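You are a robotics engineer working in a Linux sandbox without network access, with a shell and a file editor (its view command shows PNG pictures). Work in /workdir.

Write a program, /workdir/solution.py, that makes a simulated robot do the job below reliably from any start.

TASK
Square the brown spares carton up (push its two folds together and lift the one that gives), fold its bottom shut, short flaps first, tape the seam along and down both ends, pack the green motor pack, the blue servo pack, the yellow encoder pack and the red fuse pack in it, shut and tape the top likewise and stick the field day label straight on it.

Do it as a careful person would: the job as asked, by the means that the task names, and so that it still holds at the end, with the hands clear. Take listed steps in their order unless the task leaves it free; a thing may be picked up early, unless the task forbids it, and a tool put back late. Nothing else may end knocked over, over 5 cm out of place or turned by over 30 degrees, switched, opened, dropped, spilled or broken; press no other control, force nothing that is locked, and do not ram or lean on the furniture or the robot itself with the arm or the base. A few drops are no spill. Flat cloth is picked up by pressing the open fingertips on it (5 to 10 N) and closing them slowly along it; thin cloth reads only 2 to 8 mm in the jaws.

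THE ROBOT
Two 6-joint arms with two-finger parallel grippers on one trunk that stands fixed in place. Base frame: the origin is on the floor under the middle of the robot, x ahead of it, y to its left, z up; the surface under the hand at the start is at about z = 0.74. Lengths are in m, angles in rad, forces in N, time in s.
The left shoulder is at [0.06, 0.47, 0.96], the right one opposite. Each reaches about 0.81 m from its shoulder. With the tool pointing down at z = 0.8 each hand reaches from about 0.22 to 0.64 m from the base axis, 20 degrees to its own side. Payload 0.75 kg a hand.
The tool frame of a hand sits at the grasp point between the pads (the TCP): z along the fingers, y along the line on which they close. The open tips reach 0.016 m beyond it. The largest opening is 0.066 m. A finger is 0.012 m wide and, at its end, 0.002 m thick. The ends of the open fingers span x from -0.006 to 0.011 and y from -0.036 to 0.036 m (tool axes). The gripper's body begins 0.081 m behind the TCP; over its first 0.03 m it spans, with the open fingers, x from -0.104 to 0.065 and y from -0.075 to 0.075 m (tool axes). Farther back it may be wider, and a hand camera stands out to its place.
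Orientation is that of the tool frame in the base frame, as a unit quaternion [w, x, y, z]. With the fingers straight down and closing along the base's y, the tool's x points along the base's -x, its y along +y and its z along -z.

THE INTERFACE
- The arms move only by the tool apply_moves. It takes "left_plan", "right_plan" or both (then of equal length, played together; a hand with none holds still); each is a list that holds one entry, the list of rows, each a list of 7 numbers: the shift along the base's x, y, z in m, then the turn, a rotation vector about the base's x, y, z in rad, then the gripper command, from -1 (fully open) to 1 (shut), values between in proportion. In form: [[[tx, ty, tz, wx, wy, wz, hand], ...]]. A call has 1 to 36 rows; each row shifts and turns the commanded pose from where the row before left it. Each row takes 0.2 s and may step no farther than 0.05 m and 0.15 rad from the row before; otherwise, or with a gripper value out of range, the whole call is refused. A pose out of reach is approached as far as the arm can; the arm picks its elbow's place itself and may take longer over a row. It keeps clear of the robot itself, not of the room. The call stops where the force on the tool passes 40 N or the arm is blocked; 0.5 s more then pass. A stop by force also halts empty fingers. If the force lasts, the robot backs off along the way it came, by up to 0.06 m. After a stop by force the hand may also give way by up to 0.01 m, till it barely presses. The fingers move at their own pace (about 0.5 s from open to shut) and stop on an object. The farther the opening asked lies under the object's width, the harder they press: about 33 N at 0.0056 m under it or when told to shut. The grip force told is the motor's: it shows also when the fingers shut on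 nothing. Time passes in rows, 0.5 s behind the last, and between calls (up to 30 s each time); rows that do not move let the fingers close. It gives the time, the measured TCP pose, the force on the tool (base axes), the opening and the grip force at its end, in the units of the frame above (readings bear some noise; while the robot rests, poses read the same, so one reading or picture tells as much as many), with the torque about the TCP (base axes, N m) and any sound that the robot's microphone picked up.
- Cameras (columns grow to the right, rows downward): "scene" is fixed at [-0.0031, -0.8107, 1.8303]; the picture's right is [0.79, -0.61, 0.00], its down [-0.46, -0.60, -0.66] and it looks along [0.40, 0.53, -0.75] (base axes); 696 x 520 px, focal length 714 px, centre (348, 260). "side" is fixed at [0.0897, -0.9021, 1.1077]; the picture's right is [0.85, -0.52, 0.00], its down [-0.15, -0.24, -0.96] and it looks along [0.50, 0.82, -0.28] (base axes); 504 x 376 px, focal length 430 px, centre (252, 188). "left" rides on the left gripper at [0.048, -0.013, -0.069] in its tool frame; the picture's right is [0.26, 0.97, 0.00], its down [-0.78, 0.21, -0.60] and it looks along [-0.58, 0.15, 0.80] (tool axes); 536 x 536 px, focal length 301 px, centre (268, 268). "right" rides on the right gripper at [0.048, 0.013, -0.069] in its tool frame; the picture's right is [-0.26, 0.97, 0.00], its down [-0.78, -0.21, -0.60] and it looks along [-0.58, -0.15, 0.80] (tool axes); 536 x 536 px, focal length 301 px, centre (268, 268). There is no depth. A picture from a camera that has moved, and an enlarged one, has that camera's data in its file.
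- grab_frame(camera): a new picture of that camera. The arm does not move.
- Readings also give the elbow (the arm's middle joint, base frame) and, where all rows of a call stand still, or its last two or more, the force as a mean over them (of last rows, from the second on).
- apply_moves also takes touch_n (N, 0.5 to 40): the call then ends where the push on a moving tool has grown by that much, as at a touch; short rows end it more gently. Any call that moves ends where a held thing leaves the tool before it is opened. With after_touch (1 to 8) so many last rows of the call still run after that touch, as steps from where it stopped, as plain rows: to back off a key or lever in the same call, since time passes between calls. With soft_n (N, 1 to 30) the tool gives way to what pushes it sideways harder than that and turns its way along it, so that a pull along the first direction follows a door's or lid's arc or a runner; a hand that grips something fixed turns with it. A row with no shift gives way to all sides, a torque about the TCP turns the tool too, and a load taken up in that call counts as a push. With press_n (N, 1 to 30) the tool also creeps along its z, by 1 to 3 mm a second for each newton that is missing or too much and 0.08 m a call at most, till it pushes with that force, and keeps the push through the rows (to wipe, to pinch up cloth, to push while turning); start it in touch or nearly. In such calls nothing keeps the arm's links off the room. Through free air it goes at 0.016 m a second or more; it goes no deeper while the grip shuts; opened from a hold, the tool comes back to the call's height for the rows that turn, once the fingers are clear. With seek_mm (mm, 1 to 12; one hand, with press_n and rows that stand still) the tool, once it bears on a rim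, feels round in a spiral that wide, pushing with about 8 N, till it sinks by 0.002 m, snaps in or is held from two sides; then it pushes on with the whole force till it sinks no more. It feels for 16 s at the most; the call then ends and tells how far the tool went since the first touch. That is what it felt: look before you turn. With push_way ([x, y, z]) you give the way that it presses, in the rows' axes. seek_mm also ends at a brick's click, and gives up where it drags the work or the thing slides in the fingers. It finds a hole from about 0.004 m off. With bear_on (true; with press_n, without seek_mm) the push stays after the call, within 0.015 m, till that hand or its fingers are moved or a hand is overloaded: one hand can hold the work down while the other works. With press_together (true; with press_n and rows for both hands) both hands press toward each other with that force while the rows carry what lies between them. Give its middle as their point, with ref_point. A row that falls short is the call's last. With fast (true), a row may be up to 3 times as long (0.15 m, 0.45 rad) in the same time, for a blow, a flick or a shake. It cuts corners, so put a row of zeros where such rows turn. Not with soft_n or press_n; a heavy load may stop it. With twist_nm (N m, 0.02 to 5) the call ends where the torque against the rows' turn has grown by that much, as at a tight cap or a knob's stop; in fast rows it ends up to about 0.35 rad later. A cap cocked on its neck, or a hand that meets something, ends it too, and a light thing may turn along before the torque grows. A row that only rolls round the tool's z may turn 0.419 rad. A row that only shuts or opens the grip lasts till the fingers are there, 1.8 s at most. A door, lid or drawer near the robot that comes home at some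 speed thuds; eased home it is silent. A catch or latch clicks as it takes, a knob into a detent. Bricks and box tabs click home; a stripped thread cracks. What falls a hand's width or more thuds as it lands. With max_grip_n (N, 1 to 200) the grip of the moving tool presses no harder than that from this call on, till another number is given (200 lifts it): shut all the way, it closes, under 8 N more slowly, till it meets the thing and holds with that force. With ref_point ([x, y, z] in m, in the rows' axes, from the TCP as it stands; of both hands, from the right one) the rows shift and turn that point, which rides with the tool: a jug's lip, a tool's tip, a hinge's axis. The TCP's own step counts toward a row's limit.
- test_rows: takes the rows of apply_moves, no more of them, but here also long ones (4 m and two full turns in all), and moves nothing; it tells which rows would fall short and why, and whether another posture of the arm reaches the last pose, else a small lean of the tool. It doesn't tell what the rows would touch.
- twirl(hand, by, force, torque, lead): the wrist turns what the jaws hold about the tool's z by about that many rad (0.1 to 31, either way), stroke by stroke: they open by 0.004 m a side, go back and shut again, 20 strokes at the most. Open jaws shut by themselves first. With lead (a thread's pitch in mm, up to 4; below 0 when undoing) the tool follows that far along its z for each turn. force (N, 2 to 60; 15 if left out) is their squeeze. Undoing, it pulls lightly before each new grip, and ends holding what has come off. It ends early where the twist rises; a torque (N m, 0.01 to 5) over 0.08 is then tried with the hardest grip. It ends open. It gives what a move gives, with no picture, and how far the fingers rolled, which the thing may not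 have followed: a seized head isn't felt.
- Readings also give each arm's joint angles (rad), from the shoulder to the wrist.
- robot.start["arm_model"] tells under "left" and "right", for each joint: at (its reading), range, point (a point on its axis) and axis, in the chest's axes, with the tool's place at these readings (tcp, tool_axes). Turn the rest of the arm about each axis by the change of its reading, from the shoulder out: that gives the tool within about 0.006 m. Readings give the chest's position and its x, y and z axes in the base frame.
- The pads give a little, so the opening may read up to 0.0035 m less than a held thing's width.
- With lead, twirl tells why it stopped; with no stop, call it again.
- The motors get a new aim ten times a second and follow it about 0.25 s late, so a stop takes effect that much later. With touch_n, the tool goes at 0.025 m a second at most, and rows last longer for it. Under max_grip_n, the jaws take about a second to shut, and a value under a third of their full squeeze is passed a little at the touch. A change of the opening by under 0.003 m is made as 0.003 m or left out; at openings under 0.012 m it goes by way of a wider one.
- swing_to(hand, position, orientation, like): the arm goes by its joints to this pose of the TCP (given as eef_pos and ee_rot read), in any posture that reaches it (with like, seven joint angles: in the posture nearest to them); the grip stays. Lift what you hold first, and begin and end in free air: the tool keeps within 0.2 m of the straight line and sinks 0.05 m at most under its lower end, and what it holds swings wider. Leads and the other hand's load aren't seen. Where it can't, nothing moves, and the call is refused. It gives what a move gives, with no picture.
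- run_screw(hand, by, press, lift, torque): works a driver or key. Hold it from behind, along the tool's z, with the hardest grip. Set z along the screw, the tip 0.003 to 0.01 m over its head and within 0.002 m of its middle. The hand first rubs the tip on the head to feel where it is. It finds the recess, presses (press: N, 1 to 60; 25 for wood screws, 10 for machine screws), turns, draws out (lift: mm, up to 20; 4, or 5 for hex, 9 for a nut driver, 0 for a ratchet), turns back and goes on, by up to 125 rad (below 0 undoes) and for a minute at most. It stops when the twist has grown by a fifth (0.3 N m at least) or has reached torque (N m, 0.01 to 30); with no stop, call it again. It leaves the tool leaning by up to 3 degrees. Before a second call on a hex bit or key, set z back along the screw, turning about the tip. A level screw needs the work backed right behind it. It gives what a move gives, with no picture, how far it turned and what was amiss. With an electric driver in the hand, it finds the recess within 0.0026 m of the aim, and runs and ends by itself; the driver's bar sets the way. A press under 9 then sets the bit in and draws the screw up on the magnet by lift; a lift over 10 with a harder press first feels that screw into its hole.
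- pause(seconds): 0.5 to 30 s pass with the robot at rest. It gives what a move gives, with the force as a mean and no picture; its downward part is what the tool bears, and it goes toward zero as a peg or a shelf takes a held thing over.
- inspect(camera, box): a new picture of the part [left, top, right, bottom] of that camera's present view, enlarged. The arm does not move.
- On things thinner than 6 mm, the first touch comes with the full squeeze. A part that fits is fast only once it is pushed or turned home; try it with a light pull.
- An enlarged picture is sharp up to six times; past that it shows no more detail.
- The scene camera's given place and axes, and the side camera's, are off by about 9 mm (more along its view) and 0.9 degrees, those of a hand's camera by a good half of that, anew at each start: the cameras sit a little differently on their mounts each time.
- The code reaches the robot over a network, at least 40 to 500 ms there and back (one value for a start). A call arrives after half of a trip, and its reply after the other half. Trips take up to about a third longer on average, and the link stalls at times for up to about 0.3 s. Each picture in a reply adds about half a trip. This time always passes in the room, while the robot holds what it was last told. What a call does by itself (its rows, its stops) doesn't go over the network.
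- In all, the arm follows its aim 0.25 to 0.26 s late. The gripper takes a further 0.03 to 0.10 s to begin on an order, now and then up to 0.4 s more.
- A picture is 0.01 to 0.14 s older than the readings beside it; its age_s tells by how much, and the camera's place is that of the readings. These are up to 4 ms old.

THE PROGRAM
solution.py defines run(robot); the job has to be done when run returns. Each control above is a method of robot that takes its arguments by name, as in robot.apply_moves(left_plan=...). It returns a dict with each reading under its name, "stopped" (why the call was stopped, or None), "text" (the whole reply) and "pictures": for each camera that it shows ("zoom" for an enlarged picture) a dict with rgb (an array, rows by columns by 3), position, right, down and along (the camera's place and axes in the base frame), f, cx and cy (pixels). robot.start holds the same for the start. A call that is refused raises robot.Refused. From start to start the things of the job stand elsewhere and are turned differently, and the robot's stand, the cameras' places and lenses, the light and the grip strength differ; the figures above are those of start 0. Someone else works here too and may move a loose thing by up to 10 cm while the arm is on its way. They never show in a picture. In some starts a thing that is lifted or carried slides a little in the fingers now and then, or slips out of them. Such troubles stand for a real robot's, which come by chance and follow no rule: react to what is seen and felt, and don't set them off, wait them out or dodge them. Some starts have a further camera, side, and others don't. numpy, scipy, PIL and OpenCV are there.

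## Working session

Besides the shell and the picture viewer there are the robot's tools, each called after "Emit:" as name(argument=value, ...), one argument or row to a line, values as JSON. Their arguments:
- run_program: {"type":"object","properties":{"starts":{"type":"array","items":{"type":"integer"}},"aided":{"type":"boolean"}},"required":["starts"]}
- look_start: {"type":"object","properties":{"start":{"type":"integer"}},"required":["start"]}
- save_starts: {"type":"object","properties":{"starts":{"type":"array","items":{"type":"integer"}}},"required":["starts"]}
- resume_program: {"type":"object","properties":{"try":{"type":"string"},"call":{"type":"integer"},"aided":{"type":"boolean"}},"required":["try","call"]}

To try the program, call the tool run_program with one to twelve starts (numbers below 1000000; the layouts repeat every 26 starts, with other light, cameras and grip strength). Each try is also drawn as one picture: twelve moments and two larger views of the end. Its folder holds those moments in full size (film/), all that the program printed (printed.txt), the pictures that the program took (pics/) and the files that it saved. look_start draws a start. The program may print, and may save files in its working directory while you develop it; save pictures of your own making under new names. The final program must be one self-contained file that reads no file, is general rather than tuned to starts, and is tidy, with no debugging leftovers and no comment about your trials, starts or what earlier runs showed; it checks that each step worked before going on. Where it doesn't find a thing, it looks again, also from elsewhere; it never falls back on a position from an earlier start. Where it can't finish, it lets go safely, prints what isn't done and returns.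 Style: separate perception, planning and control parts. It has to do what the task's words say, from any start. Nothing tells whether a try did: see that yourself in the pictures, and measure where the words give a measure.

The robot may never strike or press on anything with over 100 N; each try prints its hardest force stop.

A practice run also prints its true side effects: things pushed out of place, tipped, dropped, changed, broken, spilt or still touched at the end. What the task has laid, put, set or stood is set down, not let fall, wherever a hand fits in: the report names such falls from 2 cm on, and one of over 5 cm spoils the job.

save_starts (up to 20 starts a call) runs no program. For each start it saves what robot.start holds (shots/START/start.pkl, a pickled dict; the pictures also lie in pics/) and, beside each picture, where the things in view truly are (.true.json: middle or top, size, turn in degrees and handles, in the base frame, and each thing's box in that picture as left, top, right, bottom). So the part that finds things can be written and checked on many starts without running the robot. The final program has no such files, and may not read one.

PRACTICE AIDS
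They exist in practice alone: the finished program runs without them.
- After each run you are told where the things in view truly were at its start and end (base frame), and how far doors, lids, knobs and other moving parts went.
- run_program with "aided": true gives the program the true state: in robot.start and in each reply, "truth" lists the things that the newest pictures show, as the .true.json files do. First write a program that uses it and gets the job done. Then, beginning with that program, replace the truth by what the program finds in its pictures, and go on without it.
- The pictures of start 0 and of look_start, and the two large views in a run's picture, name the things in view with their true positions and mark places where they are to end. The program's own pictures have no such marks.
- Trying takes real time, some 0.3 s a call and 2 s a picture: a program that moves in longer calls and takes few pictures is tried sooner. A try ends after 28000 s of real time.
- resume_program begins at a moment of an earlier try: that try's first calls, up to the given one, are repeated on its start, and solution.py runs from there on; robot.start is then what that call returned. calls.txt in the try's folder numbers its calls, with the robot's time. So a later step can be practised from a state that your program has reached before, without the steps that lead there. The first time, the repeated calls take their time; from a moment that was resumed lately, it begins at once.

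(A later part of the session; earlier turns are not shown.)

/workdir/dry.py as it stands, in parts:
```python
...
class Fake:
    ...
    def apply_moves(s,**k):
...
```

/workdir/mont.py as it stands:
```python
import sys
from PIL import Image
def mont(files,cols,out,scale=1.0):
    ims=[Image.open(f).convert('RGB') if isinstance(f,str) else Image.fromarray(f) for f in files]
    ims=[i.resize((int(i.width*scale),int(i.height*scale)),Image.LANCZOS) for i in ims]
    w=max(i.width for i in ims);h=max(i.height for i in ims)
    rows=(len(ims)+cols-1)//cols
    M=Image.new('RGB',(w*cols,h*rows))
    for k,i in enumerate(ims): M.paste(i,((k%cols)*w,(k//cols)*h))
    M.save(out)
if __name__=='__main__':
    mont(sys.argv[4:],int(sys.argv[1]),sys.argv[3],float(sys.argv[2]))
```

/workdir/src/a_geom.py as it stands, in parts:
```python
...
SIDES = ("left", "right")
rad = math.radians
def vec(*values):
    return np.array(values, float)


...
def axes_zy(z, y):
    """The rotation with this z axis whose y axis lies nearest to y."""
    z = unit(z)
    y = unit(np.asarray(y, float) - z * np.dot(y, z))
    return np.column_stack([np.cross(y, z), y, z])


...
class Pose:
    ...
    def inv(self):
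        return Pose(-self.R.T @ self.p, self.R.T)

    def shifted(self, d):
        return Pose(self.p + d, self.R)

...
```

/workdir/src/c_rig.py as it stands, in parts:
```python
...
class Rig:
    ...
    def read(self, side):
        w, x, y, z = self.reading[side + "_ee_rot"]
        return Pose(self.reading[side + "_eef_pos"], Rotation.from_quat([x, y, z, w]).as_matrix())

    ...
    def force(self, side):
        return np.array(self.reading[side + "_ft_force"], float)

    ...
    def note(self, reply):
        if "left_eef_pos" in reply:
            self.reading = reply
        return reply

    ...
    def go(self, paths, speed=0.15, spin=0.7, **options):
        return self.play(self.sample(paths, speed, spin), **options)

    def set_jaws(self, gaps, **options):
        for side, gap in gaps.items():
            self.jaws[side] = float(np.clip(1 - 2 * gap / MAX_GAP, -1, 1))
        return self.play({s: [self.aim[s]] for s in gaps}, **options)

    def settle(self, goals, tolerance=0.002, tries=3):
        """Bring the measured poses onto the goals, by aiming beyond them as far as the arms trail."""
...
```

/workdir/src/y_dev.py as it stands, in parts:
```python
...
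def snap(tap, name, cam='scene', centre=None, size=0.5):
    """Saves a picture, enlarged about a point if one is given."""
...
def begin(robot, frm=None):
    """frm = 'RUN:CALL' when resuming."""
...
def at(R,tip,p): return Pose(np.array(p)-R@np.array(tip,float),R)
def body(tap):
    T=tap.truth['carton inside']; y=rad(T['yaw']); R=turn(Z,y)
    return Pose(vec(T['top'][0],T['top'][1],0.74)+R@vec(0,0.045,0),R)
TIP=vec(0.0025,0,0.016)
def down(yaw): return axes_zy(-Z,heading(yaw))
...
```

```bash
cd /workdir && ls && ls runs && wc -l src/* exp/* && cat src/a_geom.py
```

```text
__pycache__
dry.py
exp
fitk.py
mk.sh
mont.py
pics
runs
shots
sm.sh
solution.py
src
start0
summ.py
t_ik.py
v
003_start0
004_start0
005_start25
006_start25
007_start25
008_start25
009_start25
010_start25
011_start25
012_start25
013_start25
014_start25
014_start4
  167 src/a_geom.py
  121 src/c_rig.py
  122 src/y_dev.py
   35 exp/e1.py
   41 exp/e2.py
   28 exp/e3.py
   15 exp/e4.py
   27 exp/e5.py
   30 exp/e6.py
   21 exp/e7.py
  607 total
import math

import cv2
import numpy as np
from scipy.optimize import least_squares
from scipy.spatial.transform import Rotation

# ======================================================================
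# Geometry
# ======================================================================

X, Y, Z = np.eye(3)
SIDES = ("left", "right")
rad = math.radians


def vec(*values):
    return np.array(values, float)


def unit(v):
    v = np.asarray(v, float)
    return v / np.linalg.norm(v)


def norm(v):
    return float(np.linalg.norm(v))


def turn(axis, angle):
    return Rotation.from_rotvec(unit(axis) * angle).as_matrix()


def from_rotvec(w):
    return Rotation.from_rotvec(w).as_matrix()


def to_rotvec(R):
    return Rotation.from_matrix(R).as_rotvec()


def wrap(angle, period=2 * math.pi):
    return (angle + period / 2) % period - period / 2


def heading(angle):
    return vec(math.cos(angle), math.sin(angle), 0.0)


def bearing(v):
    return math.atan2(v[1], v[0])


def axes_zy(z, y):
    """The rotation with this z axis whose y axis lies nearest to y."""
    z = unit(z)
    y = unit(np.asarray(y, float) - z * np.dot(y, z))
    return np.column_stack([np.cross(y, z), y, z])


def axes_zx(z, x):
    """The rotation with this z axis whose x axis lies nearest to x."""
    return axes_zy(z, np.cross(z, x))


class Pose:
    """A rigid frame: origin p and axes R."""

    def __init__(self, p=(0, 0, 0), R=None):
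        self.p = np.array(p, float)
        self.R = np.eye(3) if R is None else np.array(R, float)

    def __mul__(self, other):
        return Pose(self.p + self.R @ other.p, self.R @ other.R)

    def __call__(self, points):
        return np.asarray(points, float) @ self.R.T + self.p

    def inv(self):
        return Pose(-self.R.T @ self.p, self.R.T)

    def shifted(self, d):
        return Pose(self.p + d, self.R)

    def turned(self, R, about=None):
        about = self.p if about is None else about
        return Pose(about + R @ (self.p - about), R @ self.R)

    def toward(self, other, s):
        w = to_rotvec(other.R @ self.R.T)
        return Pose(self.p + s * (other.p - self.p), from_rotvec(s * w) @ self.R)

    def gap(self, other):
        return norm(other.p - self.p), norm(to_rotvec(other.R @ self.R.T))

    @property
    def yaw(self):
        return bearing(self.R[:, 0])


def flat_pose(x, y, z, yaw):
    return Pose((x, y, z), turn(Z, yaw))


class ArmModel:
    """Kinematics of one arm, from the joint axes that the robot reports."""

    def __init__(self, model, chest):
        used = [i for i, a in enumerate(model["axis"]) if norm(a) > 0.5]
        self.used = used
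        self.at = np.array(model["at"])[used]
        self.limits = np.array(model["range"])[used]
        self.points = np.array(model["point"])[used] + chest
        self.axes = np.array([unit(model["axis"][i]) for i in used])
        axes = np.array(model["tool_axes"]).T
        self.tool = Pose(np.array(model["tcp"]) + chest, axes_zy(axes[:, 2], axes[:, 1]))
        self.shoulder = self.points[1]
        self.upper = norm(self.points[2] - self.points[1])
        self.fore = norm(self.points[4] - self.points[2])
        self.hand = norm(self.tool.p - self.points[4])
        self.zero = self.chain(np.zeros(6))
        rise = self.zero[1][2] - self.shoulder
        self.crook = math.atan2(rise[0], rise[2])

    def chain(self, q):
        """The tool's pose, a point on each joint's axis, and the axes."""
        move, points, axes = Pose(), [], []
        for point, axis, change in zip(self.points, self.axes, q - self.at):
            points.append(move(point))
            axes.append(move.R @ axis)
            R = from_rotvec(axis * change)
            move = move * Pose(point - R @ point, R)
        return move * self.tool, np.array(points), np.array(axes)

    def solve(self, pose):
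        """Both wrist postures that reach the pose with the elbow up; limits are not applied."""
        d = pose.p - self.hand * pose.R[:, 2] - self.shoulder
        reach = norm(d)
        if not 0.1 < reach < self.upper + self.fore - 1e-4:
            return []
        lift = math.acos((self.upper ** 2 + reach ** 2 - self.fore ** 2) / (2 * self.upper * reach))
        drop = math.acos((self.fore ** 2 + reach ** 2 - self.upper ** 2) / (2 * self.fore * reach))
        slope, swing = math.asin(d[2] / reach), bearing(d)
        q2 = math.pi / 2 - self.crook - slope - lift
        q3 = math.pi / 2 - (slope - drop) - q2
        tool0, _, axes0 = self.zero
        rest = (turn(Z, swing) @ turn(Y, q2 + q3)).T @ pose.R @ tool0.R.T
        bend = math.acos(min(1.0, max(-1.0, rest[2, 2])))
        first, last = math.atan2(rest[1, 2], rest[0, 2]), math.atan2(rest[2, 1], -rest[2, 0])
        s1, s4, s6 = np.sign(axes0[[0, 3, 5], 2])
        return [vec(s1 * swing, q2, q3, s4 * wrap(first + flip), sign * bend, s6 * wrap(last + flip))
                for flip, sign in ((0.0, 1), (math.pi, -1))]

    def room(self, q):
        """How far (rad) the nearest joint is from its limit."""
        return float(min((q - self.limits[:, 0]).min(), (self.limits[:, 1] - q).min()))

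    def follow(self, poses, q):
        """Joint angles along a run of near poses, starting from q; None where one is out of reach."""
        track = []
        for pose in poses:
            options = [q + wrap(s - q) for s in self.solve(pose)]
            if not options:
                return None
            q = min(options, key=lambda s: np.abs(s - q).max())
            track.append(q)
        return np.array(track)
```

```bash
cd /workdir && cat src/c_rig.py src/y_dev.py mk.sh dry.py sm.sh
```

```text
# ======================================================================
# Control: moving the arms
# ======================================================================

MAX_GAP = 0.066
ROW_TIME = 0.2


class Trouble(Exception):
    """A step could not be done or did not pass its check."""


class Rig:
    """The robot's interface, with the commanded poses kept track of."""

    def __init__(self, robot):
        self.robot = robot
        self.reading = robot.start
        chest = np.array(robot.start["chest position"], float)
        self.model = {s: ArmModel(robot.start["arm_model"][s], chest) for s in SIDES}
        self.aim = {s: self.read(s) for s in SIDES}
        self.jaws = {s: -1.0 for s in SIDES}

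    def read(self, side):
        w, x, y, z = self.reading[side + "_ee_rot"]
        return Pose(self.reading[side + "_eef_pos"], Rotation.from_quat([x, y, z, w]).as_matrix())

    def joints(self, side):
        return np.array(self.reading[side + "_joint angles"], float)[self.model[side].used]

    def force(self, side):
        return np.array(self.reading[side + "_ft_force"], float)

    def gap(self, side):
        return float(self.reading[side + "_finger_gap"])

    def note(self, reply):
        if "left_eef_pos" in reply:
            self.reading = reply
        return reply

    def play(self, tracks, **options):
        """Send each hand's poses, one a row. Returns why the robot stopped, or None."""
        count = len(next(iter(tracks.values())))
        for side, poses in tracks.items():
            track = self.model[side].follow(poses, self.joints(side))
            if track is None or min(self.model[side].room(q) for q in track) < 0:
                raise Trouble("a move of the %s arm is out of reach" % side)
        for first in range(0, count, 36):
            plans = {}
            for side, poses in tracks.items():
                rows, last = [], self.aim[side]
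                for pose in poses[first:first + 36]:
                    step = list(pose.p - last.p) + list(to_rotvec(pose.R @ last.R.T))
                    rows.append([float(v) for v in step] + [self.jaws[side]])
                    last = pose
                plans[side + "_plan"] = [rows]
                self.aim[side] = last
            reply = self.note(self.robot.apply_moves(**plans, **options))
            if reply["stopped"]:
                for side in tracks:
                    self.aim[side] = self.read(side)
                return reply["stopped"]
        return None

    def sample(self, paths, speed, spin):
        """Rows through each hand's waypoints; the hands reach their n-th waypoints together."""
        paths = {s: [self.aim[s]] + (p if isinstance(p, list) else [p]) for s, p in paths.items()}
        legs = max(len(p) for p in paths.values()) - 1
        paths = {s: p + [p[-1]] * (legs + 1 - len(p)) for s, p in paths.items()}
        cost = [max(max(d / speed, a / spin) for d, a in (p[i].gap(p[i + 1]) for p in paths.values())) / ROW_TIME
                for i in range(legs)]
        tracks = {s: [] for s in paths}
        for i in range(legs):
            rows = max(1, math.ceil(cost[i] - 1e-6))
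            for s, p in paths.items():
                tracks[s] += [p[i].toward(p[i + 1], k / rows) for k in range(1, rows + 1)]
        return tracks

    def go(self, paths, speed=0.15, spin=0.7, **options):
        return self.play(self.sample(paths, speed, spin), **options)

    def set_jaws(self, gaps, **options):
        for side, gap in gaps.items():
            self.jaws[side] = float(np.clip(1 - 2 * gap / MAX_GAP, -1, 1))
        return self.play({s: [self.aim[s]] for s in gaps}, **options)

    def settle(self, goals, tolerance=0.002, tries=3):
        """Bring the measured poses onto the goals, by aiming beyond them as far as the arms trail."""
        for _ in range(tries):
            misses = {s: self.read(s).gap(g) for s, g in goals.items()}
            if all(d < tolerance and a < rad(1.0) for d, a in misses.values()):
                return
            paths = {}
            for s, goal in goals.items():
                now, aim = self.read(s), self.aim[s]
                paths[s] = Pose(aim.p + goal.p - now.p, goal.R @ now.R.T @ aim.R)
            self.go(paths)

    def posture(self, side, pose):
        """The joint angles for a pose that are nearest the present ones and clear of the limits."""
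        model, now = self.model[side], self.joints(side)
        options = [q for q in model.solve(pose) if model.room(q) > 0.02]
        if not options:
            raise Trouble("a pose of the %s arm is out of reach" % side)
        return min(options, key=lambda q: np.abs(q - now).max() + 3 * (q[4] * now[4] < 0))

    def swing(self, goals, speed=0.25, spin=0.65):
        """Go to the poses along straight lines in joint space."""
        ends = {s: (self.model[s].follow([self.aim[s]], self.joints(s))[0], self.posture(s, g))
                for s, g in goals.items()}
        rows = 1
        for s, (a, b) in ends.items():
            probe = [self.model[s].chain(a + (b - a) * k / 12)[0] for k in range(13)]
            for u, v in zip(probe, probe[1:]):
                d, angle = u.gap(v)
                rows = max(rows, math.ceil(12 * max(d / speed, angle / spin) / ROW_TIME * 1.05))
        return self.play({s: [self.model[s].chain(a + (b - a) * k / rows)[0] for k in range(1, rows)] + [goals[s]]
                          for s, (a, b) in ends.items()})


# ---------------------------------------------------------------- development helpers
import pickle, json
np.set_printoptions(precision=4, suppress=True, linewidth=170)


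class Tap:
    """Wraps the robot; logs every call and keeps the newest truth."""
    def __init__(self, robot):
        self._r = robot; self.start = robot.start; self.Refused = robot.Refused
        self.truth = {}; self.n = 0; self.k = 0; self.rig = None; self.last = robot.start; self.log = open('log.txt', 'w'); self.recs = []
        self._take(robot.start)
    def _take(self, r):
        self.fresh = set()
        for t in r.get('truth') or []:
            k = t['name'].replace('brown spares ', ''); self.truth[k] = t; self.fresh.add(k)
        if 'left_eef_pos' in r: self.last = r
    def __getattr__(self, name):
        f = getattr(self._r, name)
        def call(**k):
            r = f(**k); self.n += 1; self._take(r)
            o = {a: b for a, b in k.items() if not a.endswith('_plan')}
            n = [(a[0], len(b[0])) for a, b in k.items() if a.endswith('_plan')]
            s = '%d %s %s %s t=%s stop=%s' % (self.n, name, n, o, self.last.get('time_s'), r.get('stopped'))
            if 'left_eef_pos' in r:
                for h in SIDES:
                    s += ' | %s p%s f%s m%s g%s/%s' % (h[0], r[h + '_eef_pos'], r[h + '_ft_force'], r[h + '_moment'], r[h + '_finger_gap'], r[h + '_finger_force'])
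                extra = [l for l in r['text'].split('\n') if not l.startswith(('left', 'right', 'time_s', 'chest', 'truth'))]
                if extra: s += ' || ' + '; '.join(extra)[:300]
            self.log.write(s + '\n'); self.log.flush()
            pics = {c: {a: (b.tolist() if hasattr(b, 'tolist') else b) for a, b in p.items() if a != 'rgb'} for c, p in (r.get('pictures') or {}).items()}
            with open('recs.jsonl', 'a') as fo:
                fo.write(json.dumps({'n': self.n, 'call': name, 'opts': str(o), 'pics': pics, 'truth': r.get('truth'), 'stop': r.get('stopped'),
                                     'aim': {h: [self.rig.aim[h].p.tolist(), self.rig.aim[h].R.tolist(), self.rig.jaws[h]] for h in SIDES} if self.rig else None,
                                     'read': {a: b for a, b in self.last.items() if a.startswith(('left_', 'right_', 'time_s'))}}) + '\n')
            return r
        return call


def show(rig, tag='', sides=SIDES):
    s = tag
    for h in sides:
        m = rig.read(h); a = rig.aim[h]
        s += ' |%s p%s e%s r%s f%s g%.1f' % (h[0], m.p.round(3), ((m.p - a.p) * 1000).round(0), np.degrees(to_rotvec(m.R @ a.R.T)).round(0), rig.force(h).round(0), rig.gap(h) * 1000)
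    print(s)


def cstate(tap, tag=''):
    T = tap.truth; s = tag
    if 'carton' in T and 'carton' in tap.fresh:
        c = T['carton']; s += ' body %s y%s t%s' % (c['centre'], c['yaw'], c['tilt'])
    if 'carton inside' in T: s += ' in %s y%s' % (T['carton inside']['top'], T['carton inside']['yaw'])
    for k in sorted(T):
        if 'now' in T[k] and k in tap.fresh:
            s += ' %s=%d' % (''.join(w[0] for w in k.split()[1:3]), T[k]['now'])
    print(s)


def snap(tap, name, cam='scene', centre=None, size=0.5):
    """Saves a picture, enlarged about a point if one is given."""
    if centre is None:
        p = tap.grab_frame(camera=cam)['pictures'][cam]
    else:
        c = tap.cams[cam]; d = np.array(centre) - c['position']; z = d @ c['along']
        u, v = c['cx'] + c['f'] * (d @ c['right']) / z, c['cy'] + c['f'] * (d @ c['down']) / z
        W, H = 2 * c['cx'], 2 * c['cy']; w = min(W, c['f'] * size / z) / 2; h = w * H / W
        u = min(max(u, w), W - w); v = min(max(v, h), H - h)
        p = tap.inspect(camera=cam, box=[int(u - w), int(v - h), int(u + w), int(v + h)])['pictures']['zoom']
    im = np.ascontiguousarray(p['rgb'][..., ::-1]); im = (255 * (im / 255.) ** 0.75).astype(np.uint8)
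    cv2.putText(im, name, (5, 20), 0, 0.7, (0, 255, 255), 2)
    tap.k += 1
    cv2.imwrite('s_%03d_%s.png' % (tap.k, name), im)
    return p


def begin(robot, frm=None):
    """frm = 'RUN:CALL' when resuming."""
    import glob
    recs = []
    if frm:
        d, n = frm.split(':'); d = glob.glob('/workdir/runs/%s*' % d)[0]; n = int(n)
        first = pickle.load(open(d + '/first.pkl', 'rb')) if glob.glob(d + '/first.pkl') else pickle.load(open('/workdir/shots/%d/start.pkl' % int(d.split('start')[1]), 'rb'))
        recs = [r for r in map(json.loads, open(d + '/recs.jsonl')) if r['n'] <= n]
        for k, v in list(recs[-1]['read'].items()) + list(first.items()): robot.start.setdefault(k, v)
    else:
        first = robot.start
    pickle.dump(first, open('first.pkl', 'wb'))
    with open('recs.jsonl', 'w') as fo:
        for r in recs: fo.write(json.dumps(r) + '\n')
    tap = Tap(robot); rig = tap.rig = Rig(tap); tap.cams = first['pictures']; tap.first = first
    if frm:
        tap.n = n; now = tap.truth; tap.truth = {}; tap._take({'truth': first.get('truth')})
        for r in recs: tap._take(r)
        tap.truth.update(now)
        r = [r for r in recs if r['call'] in ('apply_moves', 'swing_to')][-1]
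        if r.get('aim'):
            for h in SIDES:
                if not r['stop'] and r['call'] == 'apply_moves': rig.aim[h] = Pose(*r['aim'][h][:2])
                rig.jaws[h] = r['aim'][h][2]
    return tap, rig


def at(R,tip,p): return Pose(np.array(p)-R@np.array(tip,float),R)
def body(tap):
    T=tap.truth['carton inside']; y=rad(T['yaw']); R=turn(Z,y)
    return Pose(vec(T['top'][0],T['top'][1],0.74)+R@vec(0,0.045,0),R)
TIP=vec(0.0025,0,0.016)
def down(yaw): return axes_zy(-Z,heading(yaw))
def dev_move_pack(tap,rig,name,to,yaw,side='left'):
    t=tap.truth[name]; c=np.array(t['centre'])
    y=rad(90)+wrap(rad(t['yaw']),math.pi); R=down(y)
    d=c-rig.model[side].shoulder; d[2]=0; lean=np.eye(3)
    if norm(d)>0.57: lean=turn(np.cross(d,Z),math.asin((norm(d)-0.56)/0.2)); R=lean@R
    rig.set_jaws({side:0.066})
    rig.go({side:[Pose(rig.aim[side].p*vec(1,1,0)+Z*max(0.88,rig.aim[side].p[2]),rig.aim[side].R),Pose((c[0],c[1],0.86),R)]})
    g={side:Pose((c[0],c[1],0.805),R)}; rig.go(g); rig.settle(g)
    rig.go({side:rig.aim[side].shifted(-Z*0.04)},speed=0.06)
    rig.set_jaws({side:0}); show(rig,name,[side])
    a=rig.aim[side]; b=Pose((to[0],to[1],a.p[2]),turn(Z,rad(yaw)+rad(90)-y)@R)
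    rig.go({side:[a.shifted(Z*0.07),b.shifted(Z*0.07),b.shifted(Z*0.01)]}); rig.go({side:b.shifted(-Z*0.004)},speed=0.05)
    rig.set_jaws({side:0.066}); rig.go({side:b.shifted(Z*0.1)})
#!/bin/bash
# mk.sh exp/file.py : dev build
cd /workdir; cat src/[a-x]_*.py src/y_dev.py $1 > solution.py; python3 -m py_compile solution.py
"""dry.py START|RUNDIR:CALL : runs solution.py against a kinematics-only stand-in."""
import sys,os,pickle,json,glob,runpy,io,contextlib,traceback
import numpy as np
from scipy.spatial.transform import Rotation
G=runpy.run_path('/workdir/solution.py')
class Fake:
    class Refused(Exception): pass
    def __init__(s,arg):
        if ':' in arg:
            d,n=arg.split(':'); d=glob.glob('/workdir/runs/%s*'%d)[0]; st=int(d.split('start')[1].split('_')[0])%26
            s.start=pickle.load(open('/workdir/shots/%d/start.pkl'%st,'rb')); T={}
            for l in open(d+'/recs.jsonl'):
                r=json.loads(l)
                if r['n']>int(n): break
                s.start.update(r['read'])
                for t in r['truth'] or []: T[t['name']]=t
        else:
            st=int(arg); s.start=pickle.load(open('/workdir/shots/%d/start.pkl'%st,'rb')); T={}
            for f in glob.glob('/workdir/shots/%d/pics/*.true.json'%st):
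                for t in json.load(open(f))['things']: T[t['name']]=t
        s.start['truth']=list(T.values()); s.start['dry']=True; s.r=dict(s.start)
        s.m={h:G['ArmModel'](s.start['arm_model'][h],np.array(s.start['chest position'])) for h in ('left','right')}
    def _set(s,h,P,q):
        x,y,z,w=Rotation.from_matrix(P.R).as_quat(); s.r[h+'_eef_pos']=list(P.p); s.r[h+'_ee_rot']=[w,x,y,z]
        s.r[h+'_joint angles']=list(np.insert(q,2,0))
    def apply_moves(s,**k):
        s.r=dict(s.r)
        for h in s.m:
            if h+'_plan' not in k: continue
            w,x,y,z=s.r[h+'_ee_rot']; P=G['Pose'](s.r[h+'_eef_pos'],Rotation.from_quat([x,y,z,w]).as_matrix())
            q=np.delete(s.r[h+'_joint angles'],2)
            for row in k[h+'_plan'][0]:
                assert np.linalg.norm(row[:3])<=0.05 and np.linalg.norm(row[3:6])<=0.15,row
                P=G['Pose'](P.p+row[:3],G['from_rotvec'](row[3:6])@P.R); q2=s.m[h].follow([P],q)[0]
                if np.abs(q2-q).max()>0.5: print('!! jump',h,q.round(2),q2.round(2),file=sys.stderr)
                q=q2; s.r[h+'_finger_gap']=(1-row[6])*0.033
            s._set(h,P,q)
        s.r['time_s']+=0.5+0.2*len(next(v for a,v in k.items() if a.endswith('_plan'))[0])
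        return s.r
    def swing_to(s,hand,position,orientation,like=None):
        s.r=dict(s.r); w,x,y,z=orientation; s._set(hand,G['Pose'](position,Rotation.from_quat([x,y,z,w]).as_matrix()),np.delete(like,2)); return s.r
    def pause(s,**k): return s.r
    def grab_frame(s,camera): return {'pictures':{camera:s.start['pictures'][camera]},'stopped':None}
    def inspect(s,camera,box): return {'pictures':{'zoom':s.start['pictures'][camera]},'stopped':None}
os.makedirs('/tmp/dry',exist_ok=True); os.chdir('/tmp/dry')
f=Fake(sys.argv[1]); buf=io.StringIO()
try:
    with contextlib.redirect_stdout(buf if len(sys.argv)<3 else sys.stdout): G['run'](f)
    print('dry ok, t=%.0f'%f.r['time_s'])
except Exception:
    print(buf.getvalue()[-400:]); print(''.join(l for l in traceback.format_exc().splitlines(True) if not l.strip().startswith(('~','^')))[-1200:])
#!/bin/bash
# sm.sh cols scale [glob] : montage of the newest run's snapshots
cd /workdir; rm -f v/a.png; D=${4:-$(ls -d runs/* | sort -V | tail -1)}; python3 mont.py $1 $2 v/a.png $(eval ls $D/s_${3:-*}.png); echo $D
```

```bash
cd /workdir && cat fitk.py exp/e7.py && python3 fitk.py 014_start25 014_start4; head -c 1500 runs/014_start25/log.txt; ls runs/014_start25 runs/014_start25/pics | head -30
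```

```text
import pickle,json,glob,sys
exec(open('src/a_geom.py').read())
np.set_printoptions(precision=3,suppress=True,linewidth=150)
D={h:[] for h in SIDES}
for d in sys.argv[1:]:
    d=glob.glob('runs/%s*'%d)[0]; first=pickle.load(open(d+'/first.pkl','rb'))
    M={h:ArmModel(first['arm_model'][h],np.array(first['chest position'])) for h in SIDES}
    prev={}
    for r in map(json.loads,open(d+'/recs.jsonl')):
        if r['call']!='apply_moves' or not r.get('aim') or r['stop']: continue
        for h in SIDES:
            m=M[h]; q=np.array(r['read'][h+'_joint angles'])[m.used]
            w,x,y,z=r['read'][h+'_ee_rot']; P=Pose(r['read'][h+'_eef_pos'],Rotation.from_quat([x,y,z,w]).as_matrix())
            q0=m.follow([P],q); qc=m.follow([Pose(*r['aim'][h][:2])],q)
            if qc is None or q0 is None: continue
            T,pts,ax=m.chain(q); F=np.array(r['read'][h+'_ft_force']); Mo=np.array(r['read'][h+'_moment'])
            tau=np.array([a@(np.cross(T.p-p,F)+Mo) for p,a in zip(pts,ax)])
            D[h].append(np.r_[qc[0]-q0[0],tau,q])
for h in SIDES:
    A=np.array(D[h]); print(h,len(A))
    for j in range(6):
        x,y=A[:,j],A[:,6+j]; k=np.polyfit(x,y,1); print('  j',j,'K %.1f off %.2f res %.2f'%(-k[0],k[1],np.std(y-np.polyval(k,x))),'err pct',np.percentile(x*1000,[5,25,50,75,95]),'tau',np.percentile(y,[5,25,50,75,95]))
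def run(robot):
    tap,rig=begin(robot); rng=np.random.default_rng(1)
    for i in range(26):
        g={}
        for s,sg in (('left',1),('right',-1)):
            m=rig.model[s]
            for _ in range(2000):
                p=vec(rng.uniform(0.28,0.52),sg*rng.uniform(0.1,0.45),rng.uniform(0.92,1.05))
                tilt=rad(rng.uniform(0,80)); az=-sg*rad(rng.uniform(-10,120))
                z=math.sin(tilt)*heading(az)-math.cos(tilt)*Z
                P=Pose(p,axes_zy(z,rng.normal(size=3)))
                look=P.R@vec(-0.58,0.15*sg,0.8)
                if look[2]>-0.35 or look[0]<-0.1: continue
                qs=[q for q in m.solve(P) if q[4]>0.3 and m.room(q)>0.15 and q[2]>0.35]
                if not qs: continue
                a=rig.joints(s); ps=[m.chain(a+(qs[0]-a)*k/10)[0].p for k in range(11)]
                if min(x[2] for x in ps)>0.9 and max(x[0] for x in ps)<0.56 and min(sg*x[1] for x in ps)>0.08 and np.abs(qs[0]-a).max()<2: break
            g[s]=P
        if rig.swing(g): print('stop',i)
        tap.grab_frame(camera='left'); tap.grab_frame(camera='right')
    show(rig)
left 52
  j 0 K -3.0 off -0.04 res 0.33 err pct [-12.774  -4.678   2.377   6.774  17.598] tau [-0.535 -0.195 -0.058  0.106  0.583]
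  j 1 K 10.2 off 0.17 res 0.38 err pct [-18.467  -4.922   4.493  13.857  25.722] tau [-0.575 -0.089  0.087  0.359  0.83 ]
  j 2 K 26.1 off 0.30 res 0.91 err pct [-18.087  -5.577   8.129  19.829  38.485] tau [-1.202 -0.861  0.16   0.987  1.68 ]
  j 3 K -0.3 off 0.02 res 0.13 err pct [-67.553 -22.349  -0.914  17.056  34.15 ] tau [-0.18  -0.084  0.005  0.121  0.212]
  j 4 K -1.5 off 0.06 res 0.62 err pct [-59.131 -22.684 -11.808   2.553  16.366] tau [-0.803 -0.474 -0.035  0.679  0.933]
  j 5 K -0.3 off 0.00 res 0.03 err pct [-50.324 -20.77   -1.019  17.757  72.798] tau [-0.045 -0.021  0.007  0.021  0.055]
right 52
  j 0 K -7.6 off -0.00 res 0.29 err pct [-18.98   -8.663  -0.252   7.645  12.981] tau [-0.506 -0.162 -0.022  0.144  0.436]
  j 1 K 5.2 off 0.17 res 0.48 err pct [-20.775  -9.558   1.378   9.248  20.25 ] tau [-0.624 -0.183  0.16   0.556  1.002]
  j 2 K 49.3 off 0.19 res 0.83 err pct [-19.761  -4.991   5.37   12.434  24.543] tau [-1.329 -1.075 -0.26   1.043  1.666]
  j 3 K -1.1 off 0.01 res 0.14 err pct [-41.045 -15.081  -5.99   14.479  45.768] tau [-0.168 -0.078  0.011  0.09   0.269]
  j 4 K -3.4 off 0.01 res 0.67 err pct [-44.808 -14.684  -0.116   9.387  39.79 ] tau [-0.882 -0.602 -0.073  0.562  1.237]
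  j 5 K -0.1 off 0.00 res 0.03 err pct [-58.978 -22.142  -1.742   3.6    38.683] tau [-0.041 -0.021  0.001  0.021  0.042]
1 apply_moves [('l', 25), ('r', 25)] {} t=5.6 stop=None | l p[0.4126, 0.112, 1.011] f[3.7, -3.0, 0.5] m[0.0, 0.05, 0.05] g0.0659/0.0 | r p[0.3109, -0.2416, 0.9467] f[3.1, 1.9, 0.4] m[-0.06, 0.08, 0.06] g0.0659/0.1
2 grab_frame [] {'camera': 'left'} t=5.6 stop=None
3 grab_frame [] {'camera': 'right'} t=5.6 stop=None
4 apply_moves [('l', 29), ('r', 29)] {} t=12.2 stop=None | l p[0.3486, 0.1754, 1.0082] f[0.6, -1.0, 1.5] m[0.08, -0.07, 0.01] g0.0659/0.1 | r p[0.3555, -0.3428, 0.9455] f[3.3, 1.8, -1.0] m[0.05, 0.02, -0.02] g0.0659/0.1
5 grab_frame [] {'camera': 'left'} t=12.2 stop=None
6 grab_frame [] {'camera': 'right'} t=12.2 stop=None
7 apply_moves [('l', 16), ('r', 16)] {} t=16.1 stop=None | l p[0.4958, 0.3416, 0.987] f[-3.0, 1.0, -1.5] m[-0.05, 0.09, 0.01] g0.0659/0.1 | r p[0.5092, -0.3189, 1.0092] f[-2.8, -0.2, -0.4] m[-0.05, 0.07, 0.07] g0.0659/0.0
8 grab_frame [] {'camera': 'left'} t=16.1 stop=None
9 grab_frame [] {'camera': 'right'} t=16.1 stop=None
10 apply_moves [('l', 21), ('r', 21)] {} t=21.1 stop=None | l p[0.3532, 0.4498, 0.9583] f[1.9, 0.6, -0.9] m[0.1, 0.01, 0.01] g0.0659/0.0 | r p[0.3259, -0.3361, 0.997] f[3.4, 1.7, -0.1] m[0.06, -0.13, -0.04] g0.0659/0.0
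11 grab_frame [] {'camera': 'left'} t=21.1 stop=None
12 grab_frame [] {'camera': 'right'} t=21.1 stop=None
13 apply_moves [('l', 10), ('r', 10)] {} t=23.8 stop=None | l p[0.508, 0.4341, 1.0262] f[-4.9, -1.7, -0.4] m[-0.01, -0.03, 0.1] g0.0659/0.1 | r p[0.3113, -0.4432, 0.9262] f[3.2, 0.9, 0.7] m[0.0, 0.07, -0.0runs/014_start25:
calls.txt
film
film.png
first.pkl
log.txt
pics
printed.txt
recs.jsonl
solution.py

runs/014_start25/pics:
000_left.json
000_left.png
000_right.json
000_right.png
000_scene.json
000_scene.png
000_side.json
000_side.png
003_left.json
003_left.png
004_right.json
004_right.png
007_left.json
007_left.png
008_right.json
008_right.png
010_left.json
010_left.png
```

View /workdir/start0/pics/000_scene.png

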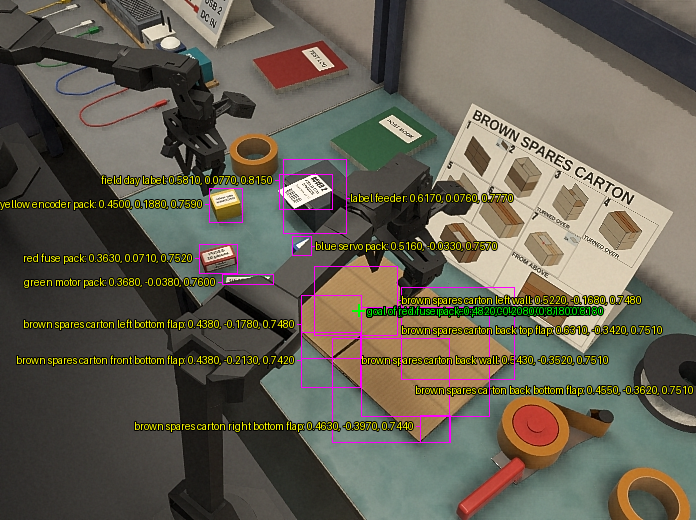

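```bash
cd /workdir && cat exp/e6.py exp/e3.py && python3 - <<'E'
import json,glob
T={}
for f in glob.glob('shots/25/pics/*.true.json'):
    for t in json.load(open(f))['things']: T[t['name']]=t
for k,t in T.items(): print({a:b for a,b in t.items() if a!='box'})
E
ls -la --time-style=full-iso runs/014_start25/{first.pkl,film.png} runs/014_start4/{first.pkl,film.png}
```

```text
def run(robot):
    tap,rig=begin(robot,'009:34'); tip=vec(0,0,0.016)
    B=body(tap); e=B.R[:,0]; ang=lambda: tap.truth['carton left wall']['now']
    def st(tag):
        print(tag,(B.inv()(rig.read('left')(tip))*1000).round(),(B.inv()(rig.read('right')(tip))*1000).round(),rig.force('left').round(),rig.force('right').round(),ang(),tap.truth['carton inside']['top'][2],tap.n)
    rig.go({'right':rig.aim['right'].shifted(e*0.04+Z*0.03),'left':rig.aim['left'].shifted(-e*0.02+Z*0.03)})
    rig.set_jaws({'left':0})
    for tr in (35,22,45):
        B=B if robot.start.get('dry') else body(tap); e=B.R[:,0]
        RL=axes_zy(e*math.tan(rad(40))-Z,-e); RR=axes_zx(-e*math.tan(rad(tr))-Z,-e)
        g={'left':at(RL,tip,B((-0.125,0,0.03))),'right':at(RR,tip,B((0.28,0,0.03)))}
        rig.go(g); rig.settle(g)
        for k in range(4):
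            dz={s:(B.inv()(rig.read(s)(tip))[2]-(0.001 if s=='left' else 0.003)) for s in SIDES}
            if max(dz.values())<0.002: break
            rig.go({s:rig.aim[s].shifted(-Z*max(0,dz[s])) for s in SIDES},speed=0.05)
        st('down')
        rig.go({'left':rig.aim['left'].shifted(e*0.025),'right':rig.aim['right'].shifted(-e*0.025)},speed=0.03); st('in')
        for i in range(8):
            if rig.go({'left':rig.aim['left'].shifted(e*0.006),'right':rig.aim['right'].shifted(-e*0.006)},speed=0.03): print('stop'); break
            if max(norm(rig.force(s)) for s in SIDES)>31 or ang()>4: break
        st(i)
        snap(tap,'push','side',B((0.24,0,0.02)),0.15); snap(tap,'push','left')
        if ang()>4: break
        a0=rig.aim['right']
        for dz in (0.012,0.022,0.035):
            if rig.go({'right':a0.shifted(Z*dz)},speed=0.05): print('stop'); break
            st(dz)
        if ang()>4: break
        rig.go({'right':[a0,a0.shifted(e*0.07),a0.shifted(e*0.07+Z*0.03)],'left':[rig.aim['left'],rig.aim['left'].shifted(-e*0.06),rig.aim['left'].shifted(-e*0.06+Z*0.03)]},speed=0.06)
def run(robot):
    tap,rig=begin(robot); tip=TIP
    dev_move_pack(tap,rig,'green motor pack',(0.42,0.34),0)
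    dev_move_pack(tap,rig,'red fuse pack',(0.52,0.28),0)
    B=body(tap); R=down(rad(90)); p=B((0,0,0))
    rig.go({'right':[at(R,tip,(p[0],p[1],0.80))]});rig.go({'right':[at(R,tip,(p[0],p[1],0.742))]},speed=0.05)
    rig.go({'right':rig.aim['right'].shifted(vec(-0.07,0.04,0))},speed=0.06); rig.go({'right':rig.aim['right'].shifted(Z*0.08)})
    B=B.shifted(vec(-0.07,0.04,0)) if robot.start.get('dry') else body(tap); print(B.p,np.degrees(B.yaw), tap.n)
    e=B.R[:,0]
    RL=axes_zx(e-Z*1.1,Z)
    RR=axes_zy(-e-Z*1.3,Z); tipR=vec(0.0025,-0.034,0.016)
    rig.go({'left':at(RL,tip,B((-0.125,0,0.1))),'right':at(RR,tipR,B((0.275,0,0.1)))})
    g={'left':at(RL,tip,B((-0.125,0,0.02))),'right':at(RR,tipR,B((0.275,0,0.02)))}
    rig.go(g); rig.settle(g); show(rig)
    rig.go({s:rig.aim[s].shifted(-Z*0.021) for s in SIDES},speed=0.04); show(rig); print(B.inv()(rig.read('left')(tip)),B.inv()(rig.read('right')(tipR)))
    snap(tap,'down','side',B((0.1,0,0.04)),0.5)
    rig.go({'left':rig.aim['left'].shifted(e*0.015),'right':rig.aim['right'].shifted(-e*0.03)},speed=0.03); show(rig); cstate(tap)
    print(B.inv()(rig.read('left')(tip)),B.inv()(rig.read('right')(tipR)),tap.n)
    snap(tap,'push','side',B((0.1,0,0.04)),0.5)
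    a0=rig.aim['right']
    for th in (10,20,35,50,70,90,105):
        t=rad(th); r=0.143
        rig.go({'right':a0.shifted(e*r*(math.cos(t)-1)+Z*r*math.sin(t))},speed=0.05); print(th,rig.force('left'),rig.force('right'),end=''); cstate(tap)
        if th in (20,50,90,105): snap(tap,'th%d'%th,'side',B((0.1,0,0.07)),0.5)
    print(tap.n)
    rig.go({'right':rig.aim['right'].shifted(e*0.08+Z*0.03)},speed=0.05); cstate(tap)
    tap.pause(seconds=3); cstate(tap)
    snap(tap,'end','side',B((0.1,0,0.07)),0.5);snap(tap,'end')
{'name': 'green motor pack', 'centre': [0.439, 0.077, 0.76], 'size': [0.096, 0.042, 0.04], 'yaw': -136.0, 'tilt': 0, 'foot_top_z': [0.74, 0.78]}
{'name': 'brown spares carton inside', 'top': [0.475, -0.175, 0.818], 'size': [0.208, 0.138], 'yaw': -90.0}
{'name': 'blue servo pack', 'centre': [0.533, 0.196, 0.757], 'size': [0.062, 0.046, 0.034], 'yaw': -100.0, 'tilt': 0, 'foot_top_z': [0.74, 0.774]}
{'name': 'yellow encoder pack', 'centre': [0.448, 0.231, 0.759], 'size': [0.054, 0.048, 0.038], 'yaw': -25.0, 'tilt': 0, 'foot_top_z': [0.74, 0.778]}
{'name': 'red fuse pack', 'centre': [0.541, 0.092, 0.752], 'size': [0.066, 0.038, 0.024], 'yaw': -51.0, 'tilt': 0, 'foot_top_z': [0.74, 0.764]}
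{'name': 'field day label', 'centre': [0.625, 0.07, 0.815], 'size': [0.062, 0.093, 0.0], 'yaw': -90.0, 'tilt': 0, 'foot_top_z': [0.814, 0.816]}
{'name': 'brown spares carton left bottom flap', 'centre': [0.435, -0.14, 0.748], 'handles': [[0.405, -0.164, 0.749]], 'moves': 'turns', 'axis': [0.0, -1.0, 0.03], 'pivot': [0.473, -0.14, 0.748], 'now': 0.0, 'shut_open': [90.0, 0.0]}
{'name': 'brown spares carton front bottom flap', 'centre': [0.431, -0.175, 0.742], 'handles': [[0.401, -0.139, 0.742]], 'moves': 'turns', 'axis': [0.0, 1.0, 0.0], 'pivot': [0.469, -0.175, 0.742], 'now': 0.0, 'shut_open': [90.0, 0.0]}
{'name': 'brown spares carton left wall', 'centre': [0.52, -0.14, 0.748], 'moves': 'turns', 'axis': [-1.0, 0.0, 0.0], 'pivot': [0.52, -0.215, 0.749], 'now': 2.0, 'shut_open': [90.0, 0.0]}
{'name': 'brown spares carton back bottom flap', 'centre': [0.431, -0.325, 0.751], 'handles': [[0.401, -0.361, 0.751]], 'moves': 'turns', 'axis': [0.0, -1.0, 0.0], 'pivot': [0.469, -0.325, 0.751], 'now': 0.0, 'shut_open': [90.0, 0.0]}
{'name': 'brown spares carton right bottom flap', 'centre': [0.435, -0.36, 0.744], 'handles': [[0.405, -0.336, 0.744]], 'moves': 'turns', 'axis': [0.0, 1.0, -0.03], 'pivot': [0.473, -0.36, 0.744], 'now': -0.0, 'shut_open': [90.0, 0.0]}
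{'name': 'brown spares carton back wall', 'centre': [0.52, -0.325, 0.751], 'moves': 'turns', 'axis': [-1.0, 0.0, 0.0], 'pivot': [0.52, -0.435, 0.749], 'now': 178.0, 'shut_open': [90.0, 0.0]}
{'name': 'brown spares carton left top flap', 'centre': [0.605, -0.14, 0.748], 'handles': [[0.635, -0.14, 0.748]], 'moves': 'turns', 'axis': [0.0, 1.0, -0.03], 'pivot': [0.567, -0.14, 0.748], 'now': 0.0, 'shut_open': [90.0, 0.0]}
{'name': 'brown spares carton front top flap', 'centre': [0.609, -0.175, 0.742], 'handles': [[0.639, -0.175, 0.742]], 'moves': 'turns', 'axis': [0.0, -1.0, 0.0], 'pivot': [0.571, -0.175, 0.742], 'now': 0.0, 'shut_open': [90.0, 0.0]}
{'name': 'brown spares carton right wall', 'centre': [0.52, -0.36, 0.744], 'moves': 'turns', 'axis': [-1.0, 0.0, 0.0], 'pivot': [0.52, -0.285, 0.743], 'now': 2.0, 'shut_open': [90.0, 0.0]}
-rw-r--r-- 1 agent agent 1422306 1970-01-01 00:00:00.000000000 +0000 runs/014_start25/film.png
-rw-r--r-- 1 agent agent 3383091 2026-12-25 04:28:05.054113364 +0000 runs/014_start25/first.pkl
-rw-r--r-- 1 agent agent 1366542 1970-01-01 00:00:00.000000000 +0000 runs/014_start4/film.png
-rw-r--r-- 1 agent agent 3383089 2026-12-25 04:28:06.553702197 +0000 runs/014_start4/first.pkl
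```

```bash
cd /workdir && cat > exp/e8.py <<'E'
def run(robot):
    tap,rig=begin(robot,'009:34'); tip=vec(0,0,0.016); dry=robot.start.get('dry')
    B=body(tap); e=B.R[:,0]; ang=lambda: tap.truth['carton left wall']['now']
    def st(tag):
        print(tag,(B.inv()(rig.read('left')(tip))*1000).round(),(B.inv()(rig.read('right')(tip))*1000).round(),rig.force('left').round(),rig.force('right').round(),ang(),tap.truth['carton inside']['top'][2],tap.n)
    rig.go({'right':rig.aim['right'].shifted(e*0.04+Z*0.08),'left':rig.aim['left'].shifted(-e*0.12+Z*0.08)})
    R=down(rad(90)); p=B((0.075,0,0))
    rig.go({'right':[at(R,TIP,(p[0],p[1],0.80))]});rig.go({'right':[at(R,TIP,(p[0],p[1],0.742))]},speed=0.05)
    rig.go({'right':rig.aim['right'].shifted(vec(-0.02,0.11,0))},speed=0.06); rig.go({'right':rig.aim['right'].shifted(Z*0.08)})
    B=B.shifted(vec(-0.02,0.11,0)) if dry else body(tap); e=B.R[:,0]; print(B.p,np.degrees(B.yaw))
    rig.set_jaws({'left':0,'right':0})
    RL=axes_zy(e*math.tan(rad(40))-Z,-e); RR=axes_zy(-e*math.tan(rad(40))-Z,-e)
    g={'left':at(RL,tip,B((-0.125,0,0.06))),'right':at(RR,tip,B((0.275,0,0.06)))}
    rig.go(g); g={s:p.shifted(-Z*0.035) for s,p in g.items()}; rig.go(g); rig.settle(g); st('ready')
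    for k in range(4):
        dz={s:(B.inv()(rig.read(s)(tip))[2]-(0.002 if s=='left' else 0.007)) for s in SIDES}
        if max(dz.values())<0.001: break
        rig.go({s:rig.aim[s].shifted(-Z*max(0,dz[s])) for s in SIDES},speed=0.05)
    st('down')
    for F in (8,15,22,30):
        mid=(rig.read('left').p-rig.read('right').p)/2
        r=tap.apply_moves(left_plan=[[[0,0,0,0,0,0,1]]*12],right_plan=[[[0,0,0,0,0,0,1]]*12],press_together=True,press_n=F); rig.note(r)
        st(F); print(r['stopped'],[l for l in r['text'].split('\n') if not l.startswith(('left', 'right', 'time_s', 'chest', 'truth'))])
        if F in (8,30): snap(tap,'push','side',B((0.25,0,0.01)),0.10); snap(tap,'push','scene',B((-0.11,0,0.01)),0.12)
        if ang()>4: break
E
./mk.sh exp/e8.py && python3 dry.py 009:34
```

```text
dry ok, t=77
```

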